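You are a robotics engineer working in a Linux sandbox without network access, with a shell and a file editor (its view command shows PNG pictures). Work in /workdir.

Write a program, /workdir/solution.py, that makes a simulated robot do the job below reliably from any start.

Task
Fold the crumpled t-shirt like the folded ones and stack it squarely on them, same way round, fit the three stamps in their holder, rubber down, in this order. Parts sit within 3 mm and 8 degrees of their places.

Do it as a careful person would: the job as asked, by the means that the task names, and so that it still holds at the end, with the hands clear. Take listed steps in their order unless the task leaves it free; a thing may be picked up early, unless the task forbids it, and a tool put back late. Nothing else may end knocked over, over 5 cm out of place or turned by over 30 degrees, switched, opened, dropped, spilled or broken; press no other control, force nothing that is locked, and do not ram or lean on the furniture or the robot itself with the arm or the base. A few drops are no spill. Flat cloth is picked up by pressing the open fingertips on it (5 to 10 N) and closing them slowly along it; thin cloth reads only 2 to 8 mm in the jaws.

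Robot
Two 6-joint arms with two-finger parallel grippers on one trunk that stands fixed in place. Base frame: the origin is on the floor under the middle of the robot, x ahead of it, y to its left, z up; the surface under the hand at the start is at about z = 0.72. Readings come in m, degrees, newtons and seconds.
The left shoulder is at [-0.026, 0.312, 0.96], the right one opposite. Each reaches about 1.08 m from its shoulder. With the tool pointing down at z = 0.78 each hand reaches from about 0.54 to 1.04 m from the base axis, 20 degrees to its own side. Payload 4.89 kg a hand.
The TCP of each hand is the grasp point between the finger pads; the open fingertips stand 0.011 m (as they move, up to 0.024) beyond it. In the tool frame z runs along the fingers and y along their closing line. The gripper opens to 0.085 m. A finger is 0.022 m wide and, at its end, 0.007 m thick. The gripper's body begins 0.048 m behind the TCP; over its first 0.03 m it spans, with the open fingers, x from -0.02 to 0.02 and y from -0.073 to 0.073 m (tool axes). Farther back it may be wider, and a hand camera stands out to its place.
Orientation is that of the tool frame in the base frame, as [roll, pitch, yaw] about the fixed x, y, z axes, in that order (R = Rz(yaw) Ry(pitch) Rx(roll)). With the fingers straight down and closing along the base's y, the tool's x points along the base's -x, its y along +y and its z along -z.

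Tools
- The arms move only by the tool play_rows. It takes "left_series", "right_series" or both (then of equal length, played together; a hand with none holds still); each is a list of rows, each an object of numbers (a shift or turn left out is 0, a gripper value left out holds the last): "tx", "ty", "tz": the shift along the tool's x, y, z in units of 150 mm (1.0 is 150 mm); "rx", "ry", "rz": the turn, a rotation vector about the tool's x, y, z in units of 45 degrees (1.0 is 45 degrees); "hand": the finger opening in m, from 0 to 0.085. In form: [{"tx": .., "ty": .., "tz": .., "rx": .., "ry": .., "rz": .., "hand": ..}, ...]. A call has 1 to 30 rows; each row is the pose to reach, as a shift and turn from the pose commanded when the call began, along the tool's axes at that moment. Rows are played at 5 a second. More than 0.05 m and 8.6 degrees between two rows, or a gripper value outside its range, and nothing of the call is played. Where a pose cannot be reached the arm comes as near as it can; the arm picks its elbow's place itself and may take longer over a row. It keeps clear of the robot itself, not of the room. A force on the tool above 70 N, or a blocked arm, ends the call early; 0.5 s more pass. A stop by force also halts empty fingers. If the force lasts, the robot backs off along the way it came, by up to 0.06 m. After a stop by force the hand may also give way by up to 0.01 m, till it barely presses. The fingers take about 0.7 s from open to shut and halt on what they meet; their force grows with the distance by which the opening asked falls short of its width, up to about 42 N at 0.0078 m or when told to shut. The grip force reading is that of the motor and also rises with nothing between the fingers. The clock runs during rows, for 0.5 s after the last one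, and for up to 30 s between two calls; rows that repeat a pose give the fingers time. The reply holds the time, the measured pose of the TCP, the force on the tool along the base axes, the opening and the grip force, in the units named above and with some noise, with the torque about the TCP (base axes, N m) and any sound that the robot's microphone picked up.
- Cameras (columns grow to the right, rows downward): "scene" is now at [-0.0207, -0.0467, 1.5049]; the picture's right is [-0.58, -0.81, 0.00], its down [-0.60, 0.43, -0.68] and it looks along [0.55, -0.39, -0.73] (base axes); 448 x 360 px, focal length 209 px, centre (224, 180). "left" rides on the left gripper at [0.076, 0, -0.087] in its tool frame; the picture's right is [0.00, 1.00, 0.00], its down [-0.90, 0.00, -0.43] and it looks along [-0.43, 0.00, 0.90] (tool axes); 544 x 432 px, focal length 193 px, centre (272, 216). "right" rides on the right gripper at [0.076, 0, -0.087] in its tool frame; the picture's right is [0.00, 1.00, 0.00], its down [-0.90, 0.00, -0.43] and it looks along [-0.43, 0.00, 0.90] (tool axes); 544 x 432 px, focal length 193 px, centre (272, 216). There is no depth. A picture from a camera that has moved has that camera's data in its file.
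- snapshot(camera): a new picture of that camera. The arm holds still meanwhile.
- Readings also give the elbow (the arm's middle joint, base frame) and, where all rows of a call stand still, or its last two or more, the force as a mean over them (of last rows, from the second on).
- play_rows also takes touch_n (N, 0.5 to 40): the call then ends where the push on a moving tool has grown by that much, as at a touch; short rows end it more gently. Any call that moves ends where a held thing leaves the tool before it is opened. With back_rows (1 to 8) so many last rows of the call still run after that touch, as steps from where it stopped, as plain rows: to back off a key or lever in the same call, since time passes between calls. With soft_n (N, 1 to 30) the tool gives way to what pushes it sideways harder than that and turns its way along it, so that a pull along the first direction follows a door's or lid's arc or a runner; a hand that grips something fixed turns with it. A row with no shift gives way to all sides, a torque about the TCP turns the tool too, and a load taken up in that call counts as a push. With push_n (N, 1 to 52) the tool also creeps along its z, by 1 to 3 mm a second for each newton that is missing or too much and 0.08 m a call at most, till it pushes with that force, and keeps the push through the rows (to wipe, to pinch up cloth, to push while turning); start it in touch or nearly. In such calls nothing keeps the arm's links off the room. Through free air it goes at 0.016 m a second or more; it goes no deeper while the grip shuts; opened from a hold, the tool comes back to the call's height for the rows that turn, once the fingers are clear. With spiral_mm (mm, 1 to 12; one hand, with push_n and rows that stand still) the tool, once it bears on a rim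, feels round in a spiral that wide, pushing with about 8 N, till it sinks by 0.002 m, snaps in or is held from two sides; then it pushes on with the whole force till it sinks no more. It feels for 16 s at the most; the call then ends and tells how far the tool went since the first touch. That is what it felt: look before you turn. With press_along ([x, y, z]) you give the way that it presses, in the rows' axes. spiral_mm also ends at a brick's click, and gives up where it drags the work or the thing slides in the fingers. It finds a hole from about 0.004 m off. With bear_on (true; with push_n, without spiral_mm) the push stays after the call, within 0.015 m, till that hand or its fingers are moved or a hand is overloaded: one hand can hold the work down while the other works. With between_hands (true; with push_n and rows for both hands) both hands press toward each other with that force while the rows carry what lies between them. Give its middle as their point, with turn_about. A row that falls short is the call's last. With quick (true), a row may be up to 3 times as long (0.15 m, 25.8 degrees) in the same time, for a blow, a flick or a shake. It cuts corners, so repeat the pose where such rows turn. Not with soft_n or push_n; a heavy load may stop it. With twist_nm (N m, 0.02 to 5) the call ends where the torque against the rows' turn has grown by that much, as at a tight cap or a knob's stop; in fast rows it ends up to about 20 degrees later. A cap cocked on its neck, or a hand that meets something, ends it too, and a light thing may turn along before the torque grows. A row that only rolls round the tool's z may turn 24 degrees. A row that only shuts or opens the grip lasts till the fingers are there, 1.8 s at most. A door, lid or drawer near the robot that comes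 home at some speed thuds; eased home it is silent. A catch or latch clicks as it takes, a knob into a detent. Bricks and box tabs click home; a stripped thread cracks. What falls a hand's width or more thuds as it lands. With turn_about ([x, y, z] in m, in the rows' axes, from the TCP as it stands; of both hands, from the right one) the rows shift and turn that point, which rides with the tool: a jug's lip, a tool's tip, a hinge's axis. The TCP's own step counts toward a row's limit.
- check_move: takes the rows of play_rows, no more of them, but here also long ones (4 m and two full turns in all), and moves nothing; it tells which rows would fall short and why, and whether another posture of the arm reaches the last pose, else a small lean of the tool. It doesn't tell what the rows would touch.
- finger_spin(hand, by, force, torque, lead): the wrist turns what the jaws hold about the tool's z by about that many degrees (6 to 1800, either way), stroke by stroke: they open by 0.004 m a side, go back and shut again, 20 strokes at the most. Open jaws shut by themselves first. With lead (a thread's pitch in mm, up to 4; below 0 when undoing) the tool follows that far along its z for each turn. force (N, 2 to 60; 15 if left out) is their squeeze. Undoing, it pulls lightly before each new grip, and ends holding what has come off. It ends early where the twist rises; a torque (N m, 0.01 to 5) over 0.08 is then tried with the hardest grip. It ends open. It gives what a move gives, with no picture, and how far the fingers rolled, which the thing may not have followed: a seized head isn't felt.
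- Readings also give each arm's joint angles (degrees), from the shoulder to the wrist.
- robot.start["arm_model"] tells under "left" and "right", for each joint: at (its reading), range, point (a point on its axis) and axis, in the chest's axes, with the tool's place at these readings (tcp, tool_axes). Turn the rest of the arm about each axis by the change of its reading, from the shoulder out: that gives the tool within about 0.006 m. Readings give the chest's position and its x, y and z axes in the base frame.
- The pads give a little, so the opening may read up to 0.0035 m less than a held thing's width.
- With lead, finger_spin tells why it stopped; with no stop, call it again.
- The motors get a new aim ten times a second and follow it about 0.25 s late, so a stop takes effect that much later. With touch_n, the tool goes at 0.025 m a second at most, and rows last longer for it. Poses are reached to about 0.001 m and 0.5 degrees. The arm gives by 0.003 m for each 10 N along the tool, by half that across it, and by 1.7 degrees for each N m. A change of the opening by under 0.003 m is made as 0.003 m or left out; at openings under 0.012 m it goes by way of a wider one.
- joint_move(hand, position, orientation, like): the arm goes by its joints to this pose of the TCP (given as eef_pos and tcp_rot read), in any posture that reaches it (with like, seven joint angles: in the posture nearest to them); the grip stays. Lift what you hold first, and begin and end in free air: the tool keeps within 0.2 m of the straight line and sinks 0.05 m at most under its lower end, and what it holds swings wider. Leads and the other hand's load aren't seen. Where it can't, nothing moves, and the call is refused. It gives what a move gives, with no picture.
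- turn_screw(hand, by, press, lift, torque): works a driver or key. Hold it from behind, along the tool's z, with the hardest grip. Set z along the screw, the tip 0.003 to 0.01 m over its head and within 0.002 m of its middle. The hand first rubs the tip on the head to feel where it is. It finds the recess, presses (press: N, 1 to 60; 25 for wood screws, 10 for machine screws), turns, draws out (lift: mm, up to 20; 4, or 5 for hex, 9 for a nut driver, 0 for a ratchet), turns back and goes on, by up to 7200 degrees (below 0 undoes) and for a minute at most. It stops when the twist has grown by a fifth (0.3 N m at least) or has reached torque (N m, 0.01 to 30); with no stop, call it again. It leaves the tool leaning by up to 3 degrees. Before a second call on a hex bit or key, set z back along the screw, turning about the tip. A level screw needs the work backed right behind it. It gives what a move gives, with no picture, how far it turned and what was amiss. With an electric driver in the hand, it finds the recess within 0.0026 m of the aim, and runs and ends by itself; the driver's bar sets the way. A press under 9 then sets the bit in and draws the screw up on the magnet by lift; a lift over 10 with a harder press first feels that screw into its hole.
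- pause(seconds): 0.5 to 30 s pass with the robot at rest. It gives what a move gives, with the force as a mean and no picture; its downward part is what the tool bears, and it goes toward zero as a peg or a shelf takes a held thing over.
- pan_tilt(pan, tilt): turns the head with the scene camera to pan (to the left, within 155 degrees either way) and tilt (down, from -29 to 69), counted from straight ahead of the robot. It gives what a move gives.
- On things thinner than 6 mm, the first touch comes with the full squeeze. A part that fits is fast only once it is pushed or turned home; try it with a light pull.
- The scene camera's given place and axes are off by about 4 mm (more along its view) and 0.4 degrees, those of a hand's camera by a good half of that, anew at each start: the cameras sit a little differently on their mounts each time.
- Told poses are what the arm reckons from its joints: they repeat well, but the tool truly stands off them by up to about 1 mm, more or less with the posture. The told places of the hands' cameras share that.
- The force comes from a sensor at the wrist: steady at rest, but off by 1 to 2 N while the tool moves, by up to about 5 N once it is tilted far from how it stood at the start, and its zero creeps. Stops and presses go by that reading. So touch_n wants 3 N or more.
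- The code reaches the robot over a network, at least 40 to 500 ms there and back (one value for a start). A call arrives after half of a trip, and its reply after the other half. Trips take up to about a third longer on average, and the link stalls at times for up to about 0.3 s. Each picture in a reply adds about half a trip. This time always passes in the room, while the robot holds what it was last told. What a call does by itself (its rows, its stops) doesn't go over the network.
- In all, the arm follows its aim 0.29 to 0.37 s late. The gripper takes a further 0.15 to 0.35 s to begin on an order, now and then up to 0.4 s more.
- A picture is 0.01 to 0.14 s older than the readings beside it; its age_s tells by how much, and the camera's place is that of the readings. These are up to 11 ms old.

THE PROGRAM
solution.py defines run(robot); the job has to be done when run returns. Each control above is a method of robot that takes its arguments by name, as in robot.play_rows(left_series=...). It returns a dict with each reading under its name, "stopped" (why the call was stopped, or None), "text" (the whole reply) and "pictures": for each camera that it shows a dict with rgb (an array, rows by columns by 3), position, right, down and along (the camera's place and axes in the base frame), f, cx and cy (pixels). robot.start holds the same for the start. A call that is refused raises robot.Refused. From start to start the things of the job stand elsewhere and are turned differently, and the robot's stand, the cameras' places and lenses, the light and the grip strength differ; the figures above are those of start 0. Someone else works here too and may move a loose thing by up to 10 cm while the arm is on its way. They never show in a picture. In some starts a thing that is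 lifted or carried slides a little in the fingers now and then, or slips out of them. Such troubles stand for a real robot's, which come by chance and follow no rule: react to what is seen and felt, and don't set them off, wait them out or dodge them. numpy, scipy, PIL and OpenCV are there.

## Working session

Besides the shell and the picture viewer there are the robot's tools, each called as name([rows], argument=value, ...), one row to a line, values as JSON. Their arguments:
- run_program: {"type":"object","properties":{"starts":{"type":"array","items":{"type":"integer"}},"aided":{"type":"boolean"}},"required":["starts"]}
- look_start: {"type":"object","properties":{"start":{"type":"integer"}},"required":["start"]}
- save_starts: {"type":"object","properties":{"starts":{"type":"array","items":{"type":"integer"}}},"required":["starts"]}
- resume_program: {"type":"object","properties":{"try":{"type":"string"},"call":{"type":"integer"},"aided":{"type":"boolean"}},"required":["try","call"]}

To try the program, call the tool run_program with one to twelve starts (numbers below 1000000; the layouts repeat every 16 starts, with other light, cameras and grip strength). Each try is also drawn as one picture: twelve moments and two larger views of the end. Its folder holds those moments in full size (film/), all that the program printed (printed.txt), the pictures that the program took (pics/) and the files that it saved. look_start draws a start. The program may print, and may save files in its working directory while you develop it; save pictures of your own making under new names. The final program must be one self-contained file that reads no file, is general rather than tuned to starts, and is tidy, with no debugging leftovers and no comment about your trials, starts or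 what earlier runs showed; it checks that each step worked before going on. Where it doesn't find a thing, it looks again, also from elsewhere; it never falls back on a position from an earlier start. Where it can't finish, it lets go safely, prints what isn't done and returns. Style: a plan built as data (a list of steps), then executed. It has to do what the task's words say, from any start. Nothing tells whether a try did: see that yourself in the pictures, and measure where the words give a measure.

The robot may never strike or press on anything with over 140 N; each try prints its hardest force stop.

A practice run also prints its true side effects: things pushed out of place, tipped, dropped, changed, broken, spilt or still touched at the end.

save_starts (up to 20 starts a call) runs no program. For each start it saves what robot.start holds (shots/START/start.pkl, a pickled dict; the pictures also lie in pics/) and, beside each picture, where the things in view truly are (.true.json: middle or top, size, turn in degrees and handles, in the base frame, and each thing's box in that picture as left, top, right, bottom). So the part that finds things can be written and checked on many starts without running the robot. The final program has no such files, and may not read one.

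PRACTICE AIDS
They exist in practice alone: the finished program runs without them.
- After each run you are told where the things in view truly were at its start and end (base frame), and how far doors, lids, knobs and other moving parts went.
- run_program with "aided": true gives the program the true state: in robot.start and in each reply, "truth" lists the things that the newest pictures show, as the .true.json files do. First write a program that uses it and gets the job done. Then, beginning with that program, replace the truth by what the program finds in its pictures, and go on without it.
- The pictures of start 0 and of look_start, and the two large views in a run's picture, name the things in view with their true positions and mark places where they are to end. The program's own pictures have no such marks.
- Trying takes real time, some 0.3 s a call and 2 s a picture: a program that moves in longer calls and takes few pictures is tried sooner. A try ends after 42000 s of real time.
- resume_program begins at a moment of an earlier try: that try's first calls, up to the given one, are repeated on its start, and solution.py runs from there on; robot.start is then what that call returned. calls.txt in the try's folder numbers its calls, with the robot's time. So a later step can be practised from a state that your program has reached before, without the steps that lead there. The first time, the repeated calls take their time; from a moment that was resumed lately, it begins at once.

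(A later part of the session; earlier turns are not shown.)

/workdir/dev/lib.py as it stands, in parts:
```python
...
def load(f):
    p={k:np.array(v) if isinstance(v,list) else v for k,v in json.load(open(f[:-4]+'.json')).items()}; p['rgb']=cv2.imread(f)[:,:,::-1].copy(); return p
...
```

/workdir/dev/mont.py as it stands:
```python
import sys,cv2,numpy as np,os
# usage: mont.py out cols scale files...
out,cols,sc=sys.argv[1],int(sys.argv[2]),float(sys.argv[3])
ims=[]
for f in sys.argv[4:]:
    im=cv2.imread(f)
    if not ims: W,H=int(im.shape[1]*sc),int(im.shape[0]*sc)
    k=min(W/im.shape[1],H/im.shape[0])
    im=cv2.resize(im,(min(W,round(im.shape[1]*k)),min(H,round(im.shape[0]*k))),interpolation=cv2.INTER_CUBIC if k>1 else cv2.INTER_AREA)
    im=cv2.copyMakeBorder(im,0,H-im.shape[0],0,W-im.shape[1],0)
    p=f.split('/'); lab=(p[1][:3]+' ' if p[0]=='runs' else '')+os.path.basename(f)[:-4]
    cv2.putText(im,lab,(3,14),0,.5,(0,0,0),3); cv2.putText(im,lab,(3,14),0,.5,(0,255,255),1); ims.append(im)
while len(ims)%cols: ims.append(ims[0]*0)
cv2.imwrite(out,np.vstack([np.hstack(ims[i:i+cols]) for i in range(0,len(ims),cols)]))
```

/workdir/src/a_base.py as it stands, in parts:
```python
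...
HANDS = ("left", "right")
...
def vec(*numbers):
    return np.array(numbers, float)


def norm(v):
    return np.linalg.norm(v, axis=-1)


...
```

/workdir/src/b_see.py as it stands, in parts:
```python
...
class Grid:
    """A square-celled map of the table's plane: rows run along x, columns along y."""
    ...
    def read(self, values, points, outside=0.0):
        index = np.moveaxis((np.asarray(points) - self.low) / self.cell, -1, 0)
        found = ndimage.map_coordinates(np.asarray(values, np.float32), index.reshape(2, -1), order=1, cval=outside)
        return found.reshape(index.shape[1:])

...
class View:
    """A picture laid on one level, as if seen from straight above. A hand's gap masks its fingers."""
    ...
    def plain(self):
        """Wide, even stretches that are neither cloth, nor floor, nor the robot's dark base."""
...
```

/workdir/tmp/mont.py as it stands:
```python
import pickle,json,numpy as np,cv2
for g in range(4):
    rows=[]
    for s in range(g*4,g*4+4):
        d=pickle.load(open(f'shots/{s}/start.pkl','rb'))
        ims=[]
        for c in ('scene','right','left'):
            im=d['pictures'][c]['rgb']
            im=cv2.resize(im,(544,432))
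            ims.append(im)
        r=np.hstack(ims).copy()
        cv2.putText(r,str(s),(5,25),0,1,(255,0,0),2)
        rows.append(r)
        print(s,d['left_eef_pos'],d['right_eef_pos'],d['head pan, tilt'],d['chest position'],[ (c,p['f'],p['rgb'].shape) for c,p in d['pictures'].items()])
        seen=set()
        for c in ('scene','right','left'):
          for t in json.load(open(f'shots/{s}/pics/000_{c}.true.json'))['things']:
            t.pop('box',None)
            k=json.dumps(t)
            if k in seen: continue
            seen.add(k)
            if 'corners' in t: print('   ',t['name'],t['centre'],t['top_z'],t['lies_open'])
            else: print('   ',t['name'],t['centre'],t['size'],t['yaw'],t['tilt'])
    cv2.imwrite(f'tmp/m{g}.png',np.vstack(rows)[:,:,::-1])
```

```bash
cd /workdir; python dev/mont.py tmp/a.png 5 0.7 $(ls runs/007_start2/s*.png | grep -v pinch) runs/009_start1/s002*.png runs/009_start1/s003*.png runs/009_start0/s003*.png; cat runs/007_start2/log.txt | cut -c1-220 | head -110
```

```text
flat [ 0.639  0.324 50.   ] [0.012 0.036 0.036 0.003]
1 pan_tilt pan=5 tilt=52 real 5 t 2.3 
2 go left=10 right=10 quick=True real 9 t 6.3  l [0.3865, -0.0381, 1.2006] F[0.0, 0.0, -0.1] g0.0852/0.0 r [0.3601, -0.6601, 1.1498] F[0.4, -0.1, -0.3] g0.0852/0.1
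3 snap left heap [[0.339, -0.042, 0.723], [0.379, -0.051, 0.721], [0.426, -0.114, 0.721], [0.372, 0.064, 0.721]] [0.439, -0.029, 0.726] 0.21 0.838
4 go left=5 right=5 quick=True real 47 t 10.5  l [0.373, 0.049, 0.7969] F[-0.3, 0.0, 0.1] g0.04/0.0 r [0.3602, -0.6599, 1.1497] F[0.5, 0.5, 0.1] g0.0852/0.0
5 go left=4 real 42 t 12.3  l [0.3745, 0.0508, 0.7473] F[0.0, 0.2, 1.0] g0.04/0.1
6 go left=8 push_n=6 real 90 t 15.7  l [0.378, 0.0311, 0.7468] F[-0.5, 0.9, 5.7] g0.004/8.9
7 snap left pinch [[0.338, -0.043, 0.723], [0.379, -0.052, 0.721], [0.426, -0.114, 0.721], [0.377, 0.03, 0.721]] [0.441, -0.029, 0.727] 0.19 0.823
8 go left=18 quick=True real 165 t 20.8  l [0.4288, 0.2994, 0.8008] F[0.4, -0.2, 0.0] g0.0036/8.5
9 go right=8 quick=True real 92 t 24.4  r [0.4, 0.066, 1.1967] F[0.2, 0.6, -0.3] g0.0852/0.0
10 snap right wedge [[0.431, 0.073, 0.724], [0.315, -0.112, 0.722], [0.423, -0.129, 0.721], [0.428, 0.3, 0.774]] [0.456, 0.083, 0.722] 0.39 0.788
11 go right=6 quick=True real 73 t 28.1  r [0.4141, -0.129, 0.7972] F[0.2, -0.2, -0.1] g0.04/0.1
12 go right=4 real 35 t 30.0  r [0.415, -0.13, 0.748] F[0.4, -0.4, 0.5] g0.04/0.1
13 go right=8 push_n=6 real 89 t 32.7  r [0.4162, -0.1109, 0.7474] F[-0.2, -2.5, 6.7] g0.004/26.0
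14 snap right pinch [[0.431, 0.073, 0.724], [0.315, -0.112, 0.722], [0.415, -0.111, 0.722], [0.428, 0.3, 0.774]] [0.457, 0.083, 0.722] 0.38 0.788
15 go left=7 right=7 quick=True real 143 t 35.7  l [0.4904, 0.3518, 1.1298] F[0.1, 0.1, -0.5] g0.0036/8.9 r [0.489, -0.0318, 1.1301] F[-0.1, 0.4, -0.4] g0.004/25.2
16 go left=12 right=12 touch_n=3 real 139 t 38.5 stopped in row 5 (left hand): the force on the tool changed by as much as was asked; the c l [0.4909, 0.3863, 1.1295] F[0.2, -2.6, 0.3] g0.004/9.5 r [0.489, -0.0661, 1.129
17 snap scene taut [[0.475, 0.274, 0.819], [0.467, -0.022, 0.835], [0.488, -0.067, 1.105], [0.489, 0.387, 1.103]] [0.496, 0.164, 1.02] 0.18 1.127
spread [  0.619   0.06  -40.   ] 0.045106228135068115 0.03329151 0.045552821532621746
18 go left=15 right=15 quick=True real 216 t 43.8  l [0.7585, 0.2289, 0.7557] F[-0.9, -0.8, 0.3] g0.0036/9.1 r [0.4802, -0.1082, 0.7566] F[0.7, 1.3, 0.2] g0.004/25.9
19 go left=5 right=5 real 101 t 46.5  l [0.7584, 0.2289, 0.8458] F[-0.1, -0.3, 0.0] g0.0296/0.0 r [0.4797, -0.108, 0.8461] F[0.0, -0.5, -0.5] g0.03/0.0
20 go left=9 right=9 quick=True real 10 t 49.5  l [0.3601, 0.6596, 1.1518] F[-0.1, -0.4, 0.3] g0.0296/0.1 r [0.5332, 0.1037, 1.2005] F[0.2, -0.2, -0.3] g0.0852/0.0
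21 snap right open0 [[0.462, 0.342, 0.722], [0.276, 0.084, 0.729], [0.474, -0.118, 0.728], [0.755, 0.238, 0.721]] [0.556, 0.11, 0.722] 0.74 0.745
hold [-0.425  0.125] True [  0.709  -0.028 -35.072]
lay [ 0.589  0.325 60.   ] 0.022032512878593872 -0.003358391624362946
22 go left=7 right=7 quick=True real 8 t 52.6  l [0.4473, 0.317, 0.7974] F[0.0, -0.4, 0.6] g0.0396/0.0 r [0.2945, 0.1006, 0.7966] F[0.2, -0.3, 0.2] g0.0404/0.0
23 go left=4 right=4 real 24 t 54.4  l [0.4458, 0.3171, 0.7469] F[0.2, 0.0, 0.3] g0.0396/0.0 r [0.2943, 0.1027, 0.747] F[0.7, -0.2, 0.0] g0.0404/0.0
24 go left=8 right=8 push_n=6 real 73 t 57.0  l [0.462, 0.3052, 0.746] F[-1.4, 1.0, 6.5] g0.004/26.1 r [0.3109, 0.0921, 0.746] F[-0.7, 1.2, 4.4] g0.0029/26.0
25 snap left pinch [[0.464, 0.328, 0.728], [0.304, 0.082, 0.731], [0.474, -0.118, 0.728], [0.755, 0.238, 0.721]] [0.555, 0.11, 0.722] 0.71 0.744
26 snap right pinch [[0.464, 0.328, 0.728], [0.304, 0.082, 0.731], [0.474, -0.118, 0.728], [0.755, 0.238, 0.721]] [0.555, 0.11, 0.722] 0.71 0.744
27 go left=14 right=14 quick=True real 94 t 61.9  l [0.7249, 0.3092, 1.1938] F[-0.1, -0.2, -0.2] g0.0036/25.7 r [0.5003, 0.42, 1.1851] F[-0.9, -2.7, -1.4] g0.0029/26.1
28 snap scene hang [[0.747, 0.311, 1.177], [0.495, 0.436, 1.175], [0.455, 0.442, 0.834], [0.742, 0.285, 0.824]] [0.622, 0.36, 0.757] 0.17 1.184
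29 go left=13 right=13 quick=True real 112 t 66.3  l [0.494, -0.09, 0.7544] F[-0.2, 0.5, -0.5] g0.0036/25.7 r [0.2761, 0.0376, 0.7538] F[0.4, -1.3, -1.2] g0.0029/25.9
30 snap left laid [[0.519, -0.082, 0.746], [0.27, 0.051, 0.742], [0.36, 0.367, 0.727], [0.736, 0.164, 0.73]] [0.604, 0.325, 0.722] 0.89 0.749
31 go left=5 right=5 real 149 t 69.4  l [0.484, -0.1071, 0.8397] F[0.3, 0.4, -0.8] g0.0304/0.1 r [0.2658, 0.0197, 0.838] F[-0.3, -2.1, -1.0] g0.0296/0.1
32 go left=10 right=10 quick=True real 19 t 72.5  l [0.3619, 0.6589, 1.152] F[0.0, -0.2, -0.1] g0.0304/0.1 r [0.4701, 0.126, 1.1984] F[0.1, -0.6, -0.3] g0.0852/0.0
33 snap right open1 [[0.514, -0.108, 0.735], [0.259, 0.04, 0.729], [0.36, 0.367, 0.727], [0.736, 0.164, 0.73]] [0.604, 0.325, 0.722] 0.93 0.749
place [ 0.601  0.334 58.031]
fold margin [0.029] ['left', 'right']
34 go left=9 right=9 quick=True real 14 t 76.1  l [0.3531, 0.3538, 0.7963] F[0.4, 0.4, 0.3] g0.0404/0.0 r [0.2643, 0.0629, 0.7983] F[0.7, -0.2, 0.0] g0.0396/0.1
35 go left=4 right=4 real 52 t 77.9  l [0.3562, 0.3521, 0.747] F[-0.2, 0.3, 0.5] g0.0404/0.1 r [0.2653, 0.0624, 0.7472] F[0.4, -0.1, 0.1] g0.0396/0.0
36 go left=8 right=8 push_n=6 real 182 t 80.5  l [0.3762, 0.35, 0.7459] F[-1.5, 0.0, 5.1] g0.0032/25.7 r [0.2823, 0.0527, 0.7462] F[-1.8, 0.1, 7.5] g0.0029/25.9
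37 snap left pinch [[0.506, -0.108, 0.734], [0.269, 0.035, 0.736], [0.38, 0.364, 0.733], [0.735, 0.164, 0.73]] [0.601, 0.325, 0.722] 0.91 0.746
38 snap right pinch [[0.506, -0.108, 0.734], [0.269, 0.035, 0.736], [0.38, 0.364, 0.733], [0.735, 0.164, 0.73]] [0.601, 0.325, 0.722] 0.91 0.746
39 go left=10 right=10 real 227 t 84.6  l [0.5796, 0.2313, 0.7595] F[0.1, 0.5, -0.1] g0.0032/25.8 r [0.3666, 0.0013, 0.7581] F[-1.6, 0.2, 2.0] g0.0023/25.8
40 snap left laid [[0.507, -0.108, 0.734], [0.355, -0.016, 0.745], [0.587, 0.243, 0.744], [0.735, 0.164, 0.73]] [0.601, 0.325, 0.722] 0.7 0.764
41 go left=5 right=5 real 70 t 88.0  l [0.5967, 0.2218, 0.845] F[-0.1, 0.5, -0.4] g0.03/0.0 r [0.3836, -0.0083, 0.8434] F[-1.3, -0.8, 1.4] g0.0304/0.1
42 go left=12 right=12 quick=True real 8 t 91.6  l [0.3597, 0.6584, 1.1512] F[0.2, -0.1, 0.5] g0.03/0.1 r [0.4924, 0.1118, 1.197] F[0.1, -0.6, -0.7] g0.0852/0.0
43 snap right side1 [[0.507, -0.108, 0.734], [0.359, -0.014, 0.724], [0.59, 0.224, 0.734], [0.735, 0.164, 0.73]] [0.601, 0.325, 0.722] 0.71 0.754
place [ 0.596  0.333 59.369]
fold margin [0.038] ['left', 'right']
44 go left=9 right=9 quick=True real 9 t 95.1  l [0.7158, 0.1477, 0.7968] F[0.3, 0.0, 0.3] g0.04/0.1 r [0.5094, -0.0874, 0.7981] F[-0.1, 0.1, -0.3] g0.0396/0.1
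45 go left=4 right=4 real 51 t 96.9  l [0.7166, 0.1476, 0.7472] F[0.2, 0.1, 0.7] g0.04/0.2 r [0.51, -0.0852, 0.7477] F[0.1, 0.0, 0.4] g0.0396/0.1
46 go left=8 right=8 push_n=6 real 194 t 101.0  l [0.7054, 0.1644, 0.7469] F[-0.9, 0.4, 8.9] g0.0048/5.7 r [0.494, -0.0743, 0.746] F[1.4, -0.9, 7.1] g0.0036/9.1
47 snap left pinch [[0.489, -0.096, 0.734], [0.36, -0.015, 0.724], [0.59, 0.224, 0.734], [0.723, 0.18, 0.738]] [0.601, 0.325, 0.722] 0.67 0.754
48 snap right pinch [[0.489, -0.096, 0.734], [0.36, -0.015, 0.724], [0.59, 0.224, 0.734], [0.723, 0.18, 0.738]] [0.601, 0.325, 0.722] 0.67 0.754
49 go left=8 right=8 quick=True real 63 t 104.8  l [0.55, 0.2649, 0.7582] F[-0.1, 0.4, 0.3] g0.004/2.5 r [0.4148, -0.0247, 0.7577] F[2.0, -0.1, -1.6] g0.0036/8.6
50 snap left laid [[0.412, -0.049, 0.752], [0.36, -0.015, 0.724], [0.59, 0.224, 0.731], [0.558, 0.286, 0.747]] [0.601, 0.324, 0.722] 0.51 0.762
51 go left=5 right=5 real 37 t 107.8  l [0.5327, 0.2764, 0.8428] F[-0.4, 0.3, 0.1] g0.03/0.1 r [0.3987, -0.014, 0.8421] F[1.6, 0.2, -1.7] g0.0304/0.0
52 go left=7 right=7 quick=True real 6 t 110.3  l [0.3608, 0.6593, 1.151] F[-0.1, -0.1, 0.6] g0.03/0.1 r [0.4701, 0.1218, 1.1993] F[0.6, -0.5, -0.4] g0.0852/0.0
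53 snap right side-1 [[0.4, -0.041, 0.74], [0.36, -0.015, 0.724], [0.589, 0.224, 0.73], [0.552, 0.287, 0.735]] [0.6, 0.324, 0.722] 0.51 0.752
strip [ 0.606  0.327 56.58 ]
fold margin [0.022] ['left', 'right']
54 go left=11 right=11 quick=True real 6 t 114.1  l [0.533, 0.3485, 0.7943] F[0.0, 0.1, 0.4] g0.04/0.1 r [0.6529, 0.271, 0.7967] F[0.5, -0.3, -0.2] g0.04/0.1
55 go left=4 right=4 real 14 t 115.9  l [0.5349, 0.3481, 0.7472] F[-0.3, 0.4, 1.1] g0.04/0.7 r [0.6532, 0.2703, 0.7474] F[-0.2, 0.0, 0.2] g0.04/0.0
56 go left=8 right=8 push_n=6 real 120 t 119.3  l [0.5242, 0.3317, 0.7474] F[1.0, 1.5, 6.2] g0.0044/5.9 r [0.6419, 0.2534, 0.7463] F[0.6, 0.0, 6.2] g0.0048/7.6
57 snap left pinch [[0.4, -0.04, 0.74], [0.359, -0.015, 0.724], [0.588, 0.224, 0.731], [0.552, 0.286, 0.735]] [0.589, 0.3, 0.734] 0.49 0.752
58 snap right pinch [[0.4, -0.04, 0.74], [0.359, -0.015, 0.724], [0.588, 0.224, 0.731], [0.552, 0.286, 0.735]] [0.589, 0.3, 0.734] 0.49 0.752
59 go left=14 right=14 real 294 t 124.1  l [0.3241, 0.0273, 0.7655] F[0.2, 0.4, -0.1] g0.0036/3.8 r [0.4416, -0.0505, 0.7648] F[-0.5, -1.3, -0.8] g0.0036/6.3
60 snap left laid [[0.398, -0.039, 0.74], [0.353, -0.017, 0.724], [0.453, 0.036, 0.75], [0.486, 0.068, 0.728]] [0.389, -0.001, 0.759] 0.27 0.765
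61 go left=5 right=5 real 116 t 127.0  l [0.3103, 0.0133, 0.85] F[0.1, 0.8, -0.2] g0.0304/0.1 r [0.4338, -0.0696, 0.8497] F[-0.4, -1.7, -1.1] g0.0296/0.0
62 go left=11 right=11 quick=True real 20 t 130.3  l [0.3574, 0.6597, 1.1508] F[0.0, -0.2, 0.3] g0.0304/0.0 r [0.4351, 0.062, 1.1998] F[0.3, -0.4, -0.2] g0.0852/0.0
63 snap right half [[0.399, -0.039, 0.736], [0.354, -0.017, 0.724], [0.455, 0.038, 0.75], [0.486, 0.068, 0.728]] [0.37, -0.027, 0.741] 0.28 0.765
carry [0.051] {'left': array([[  0.394,   0.003,   0.746, -33.42 ,   0.   ,   0.   ],
       [  0.46 ,   0.103,   1.044, -33.42 ,   0.   ,   0.   ],
       [  0.259,   0.659,   1.015,  94.   , -14.963,  -1.046],
       [  0.278,   0.661,   0.965,  94.   , -14.963,  -1.046],
       [  0.378,   0.668,   0.835,  94.   , -13.966,  -0.977],
       [  0.45 ,   0.673,   0.801,  94.   , -19.951,  -1.395]])}
64 go left=10 right=10 quick=True real 13 t 134.0  l [0.3764, -0.0212, 0.7927] F[0.4, -0.2, 0.5] g0.0605/0.0 r [0.3592, -0.6598, 1.151] F[0.5, -0.3, -0.1] g0.0852/0.0
65 go left=4 real 35 t 135.9  l [0.3767, -0.0233, 0.7445] F[-0.2, 0.0, 0.5] g0.0605/0.1
66 go left=8 push_n=6 real 111 t 139.5  l [0.3943, 0.0011, 0.7467] F[0.5, 1.1, 7.3] g0.0044/25.4
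67 snap left pinch [[0.414, -0.01, 0.749], [0.371, -0.007, 0.735], [0.454, 0.037, 0.75], [0.486, 0.067, 0.728]] [0.395, 0.0, 0.74] 0.25 0.772
68 go left=10 real 55 t 143.0  l [0.4599, 0.1038, 1.0431] F[0.4, -0.2, -0.5] g0.0044/25.3
69 snap scene carry [[0.481, 0.093, 1.044], [0.443, 0.102, 1.041], [0.504, 0.093, 0.941], [0.475, 0.079, 0.896]] [0.46, 0.103, 1.037] 0.09 1.052
70 snap left carry [[0.481, 0.092, 1.044], [0.442, 0.102, 1.04], [0.505, 0.094, 0.942], [0.477, 0.079, 0.896]] [0.46, 0.102, 1.037] 0.09 1.052
71 go left=11 quick=True real 63 t 147.2  l [0.26, 0.6596, 1.0139] F[0.4, -0.4, -0.3] g0.004/25.7
72 go left=11 real 76 t 150.6  l [0.451, 0.6725, 0.8008] F[-0.9, 0.3, 0.6] g0.004/25.8
73 snap left laid [[0.448, 0.699, 0.801], [0.465, 0.645, 0.776], [0.365, 0.716, 0.794], [0.329, 0.692, 0.772]] [0.449, 0.673, 0.795] 0.22 0.812
74 go left=5 real 61 t 153.6  l [0.464, 0.6735, 0.8889] F[0.0, 0.2, -0.1] g0.03/0.0
75 go left=8 right=8 quick=True real 9 t 156.2  l [0.4125, 0.67, 1.0195] F[0.2, 0.2, 0.2] g0.0852/0.0 r [0.3598, -0.6602, 1.15] F[0.1, -0.2, 0.2] g0.0852/0.1
76 snap left pile [[0.452, 0.703, 0.793], [0.465, 0.647, 0.776], [0.36, 0.716, 0.795], [0.328, 0.691, 0.771]] [0.462, 0.671, 0.79] 0.23 0.809
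```

View /workdir/tmp/a.png

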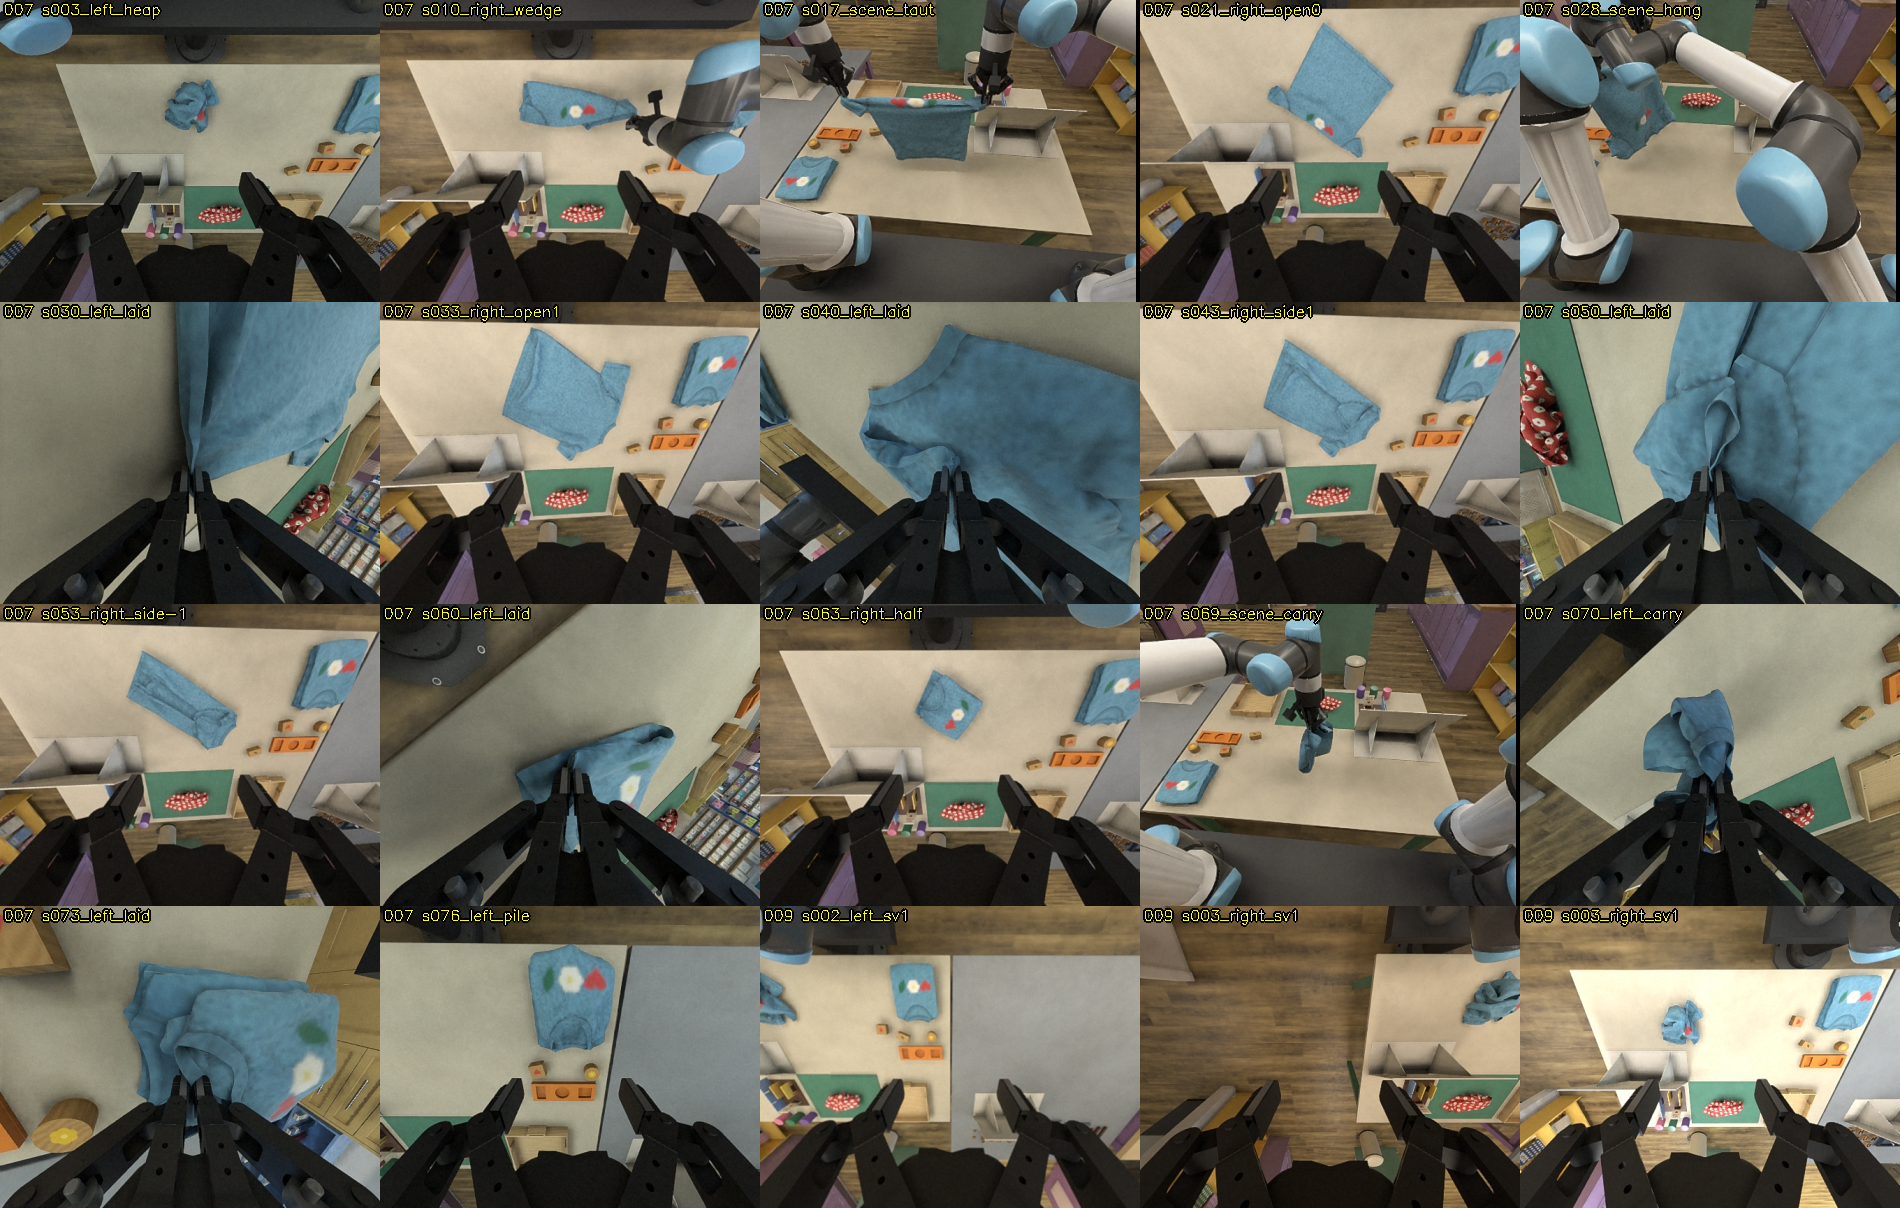

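save_starts(starts=[17,18,24,25,26,27,28,29,30,31,33,34,40,41,42,43,44,45,46,47])

```text
shots/17: start.pkl, pics/000_scene.true.json, pics/000_right.true.json, pics/000_left.true.json
shots/18: start.pkl, pics/000_scene.true.json, pics/000_right.true.json, pics/000_left.true.json
shots/24: start.pkl, pics/000_scene.true.json, pics/000_right.true.json, pics/000_left.true.json
shots/25: start.pkl, pics/000_scene.true.json, pics/000_right.true.json, pics/000_left.true.json
shots/26: start.pkl, pics/000_scene.true.json, pics/000_right.true.json, pics/000_left.true.json
shots/27: start.pkl, pics/000_scene.true.json, pics/000_right.true.json, pics/000_left.true.json
shots/28: start.pkl, pics/000_scene.true.json, pics/000_right.true.json, pics/000_left.true.json
shots/29: start.pkl, pics/000_scene.true.json, pics/000_right.true.json, pics/000_left.true.json
shots/30: start.pkl, pics/000_scene.true.json, pics/000_right.true.json, pics/000_left.true.json
shots/31: start.pkl, pics/000_scene.true.json, pics/000_right.true.json, pics/000_left.true.json
shots/33: start.pkl, pics/000_scene.true.json, pics/000_right.true.json, pics/000_left.true.json
shots/34: start.pkl, pics/000_scene.true.json, pics/000_right.true.json, pics/000_left.true.json
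shots/40: start.pkl, pics/000_scene.true.json, pics/000_right.true.json, pics/000_left.true.json
shots/41: start.pkl, pics/000_scene.true.json, pics/000_right.true.json, pics/000_left.true.json
shots/42: start.pkl, pics/000_scene.true.json, pics/000_right.true.json, pics/000_left.true.json
shots/43: start.pkl, pics/000_scene.true.json, pics/000_right.true.json, pics/000_left.true.json
shots/44: start.pkl, pics/000_scene.true.json, pics/000_right.true.json, pics/000_left.true.json
shots/45: start.pkl, pics/000_scene.true.json, pics/000_right.true.json, pics/000_left.true.json
shots/46: start.pkl, pics/000_scene.true.json, pics/000_right.true.json, pics/000_left.true.json
shots/47: start.pkl, pics/000_scene.true.json, pics/000_right.true.json, pics/000_left.true.json
```

```bash
cd /workdir; python dev/mont.py tmp/a.png 5 0.7 runs/009_start{1,0,6,10}/s0{10,12,14,18,22}*.png 2>&1 | tail -1; ls runs/009_start6 runs/009_start0 | grep png | tr '\n' ' '
```

```text
AttributeError: 'NoneType' object has no attribute 'shape'
film.png s002_left_sv1.png s003_right_sv1.png s005_scene_sv1.png s007_left_sv2.png s008_right_sv2.png s010_right_pile.png s012_right_area.png s014_right_holder0.png s016_right_oblong.png s018_right_round.png s020_right_square.png film.png s002_left_sv1.png s003_right_sv1.png s005_scene_sv1.png s007_left_sv2.png s008_right_sv2.png 
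```

View /workdir/tmp/a.png

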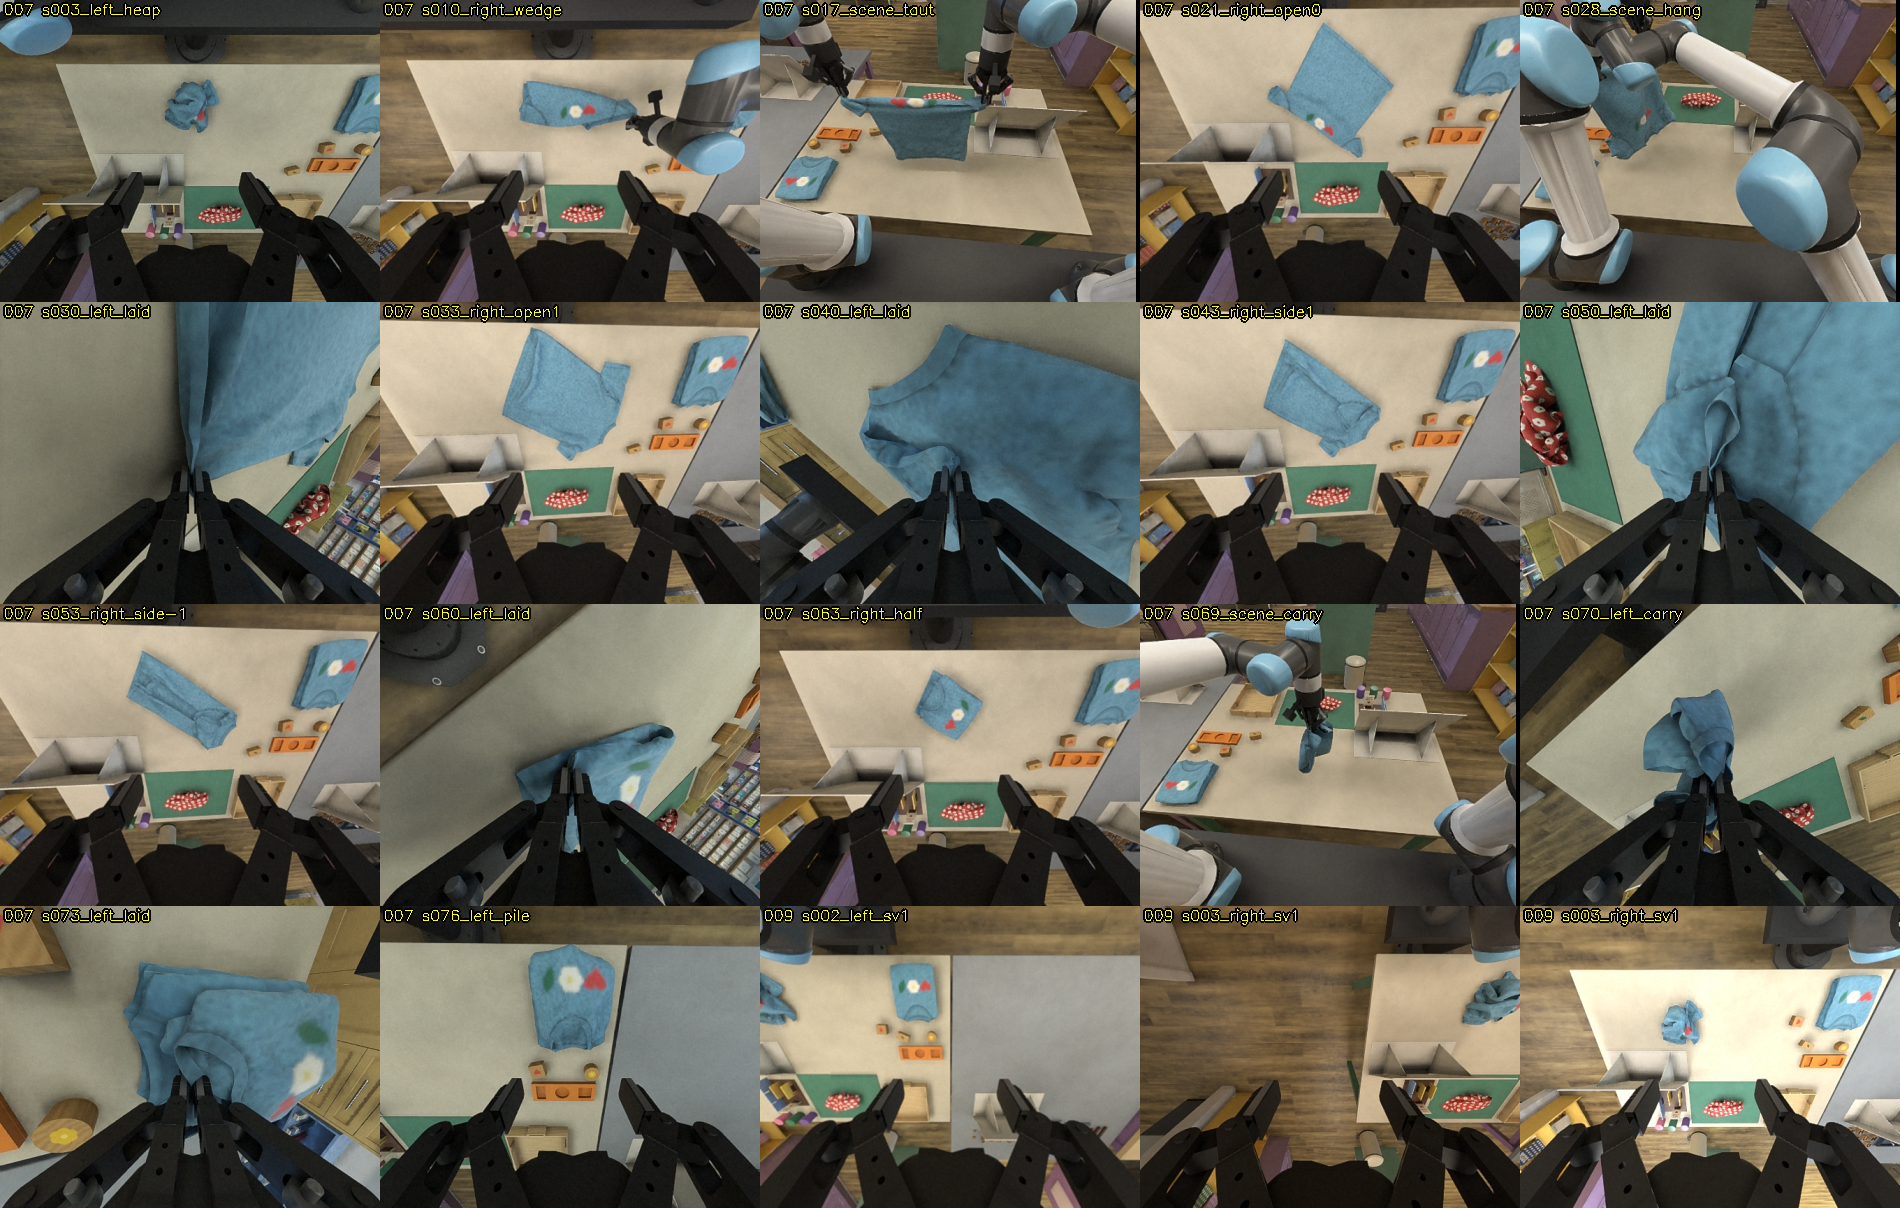

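```bash
cd /workdir; python dev/mont.py tmp/a.png 5 0.7 $(for s in 1 0 10; do ls runs/009_start$s/s*{pile,area,holder0,oblong,square}.png; done) 
cat > tmp/col.py <<'E'
exec(open('/workdir/dev/lib.py').read())
R=[]
for d in sorted(glob.glob('/workdir/shots/*'),key=lambda d:int(d.split('/')[-1])):
    st=pickle.load(open(d+'/start.pkl','rb'))
    for cam in HANDS:
        p=st['pictures'][cam]; T=json.load(open(f'{d}/pics/000_{cam}.true.json'))['things']
        for t in T:
            if t['name']=='blue t-shirt':
                c=vec(*t['centre'][:2]); g=Grid(c-.2,c+.2,.003); v=View(p,g,.73,.085); r=norm(g.points-c)
                a=v.seen&(r<.05); b=v.seen&(r>.15)&(r<.2)&v.plain()
                if a.sum()>100 and b.sum()>100: R.append([np.median(k[m]) for m in (a,b) for k in (v.red_blue,v.red_green,v.green_blue,np.exp(v.light))])
R=np.array(R); print(len(R)); print(np.percentile(R,[0,10,50,90,100],axis=0))
E
python tmp/col.py
```

```text
Traceback (most recent call last):
  File "/workdir/tmp/col.py", line 10, in <module>
    a=v.seen&(r<.05); b=v.seen&(r>.15)&(r<.2)&v.plain()
                                              ~~~~~~~^^
  File "/workdir/src/b_see.py", line 101, in plain
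    even &= self.light > np.percentile(self.light[self.seen], 90) - 0.85
                         ~~~~~~~~~~~~~^^^^^^^^^^^^^^^^^^^^^^^^^^^
IndexError: index -1 is out of bounds for axis 0 with size 0
```

```bash
cd /workdir; sed -i 's/b=v.seen&(r>.15)&(r<.2)&v.plain()/b=v.seen\&(r>.14)\&(r<.17)/' tmp/col.py; python tmp/col.py
```

```text
45
[[ -0.5218  -0.3977  -0.199   91.9953   0.1012  -0.0381   0.094  161.1619]
 [ -0.4921  -0.3618  -0.1431 105.4511   0.1932   0.0365   0.1554 170.49  ]
 [ -0.3884  -0.3008  -0.0856 128.8235   0.2584   0.0739   0.1858 194.4011]
 [ -0.3048  -0.2616  -0.043  157.5904   0.3072   0.1027   0.2176 218.6466]
 [ -0.279   -0.2499  -0.0162 169.1854   0.3554   0.1196   0.2449 240.8278]]
```

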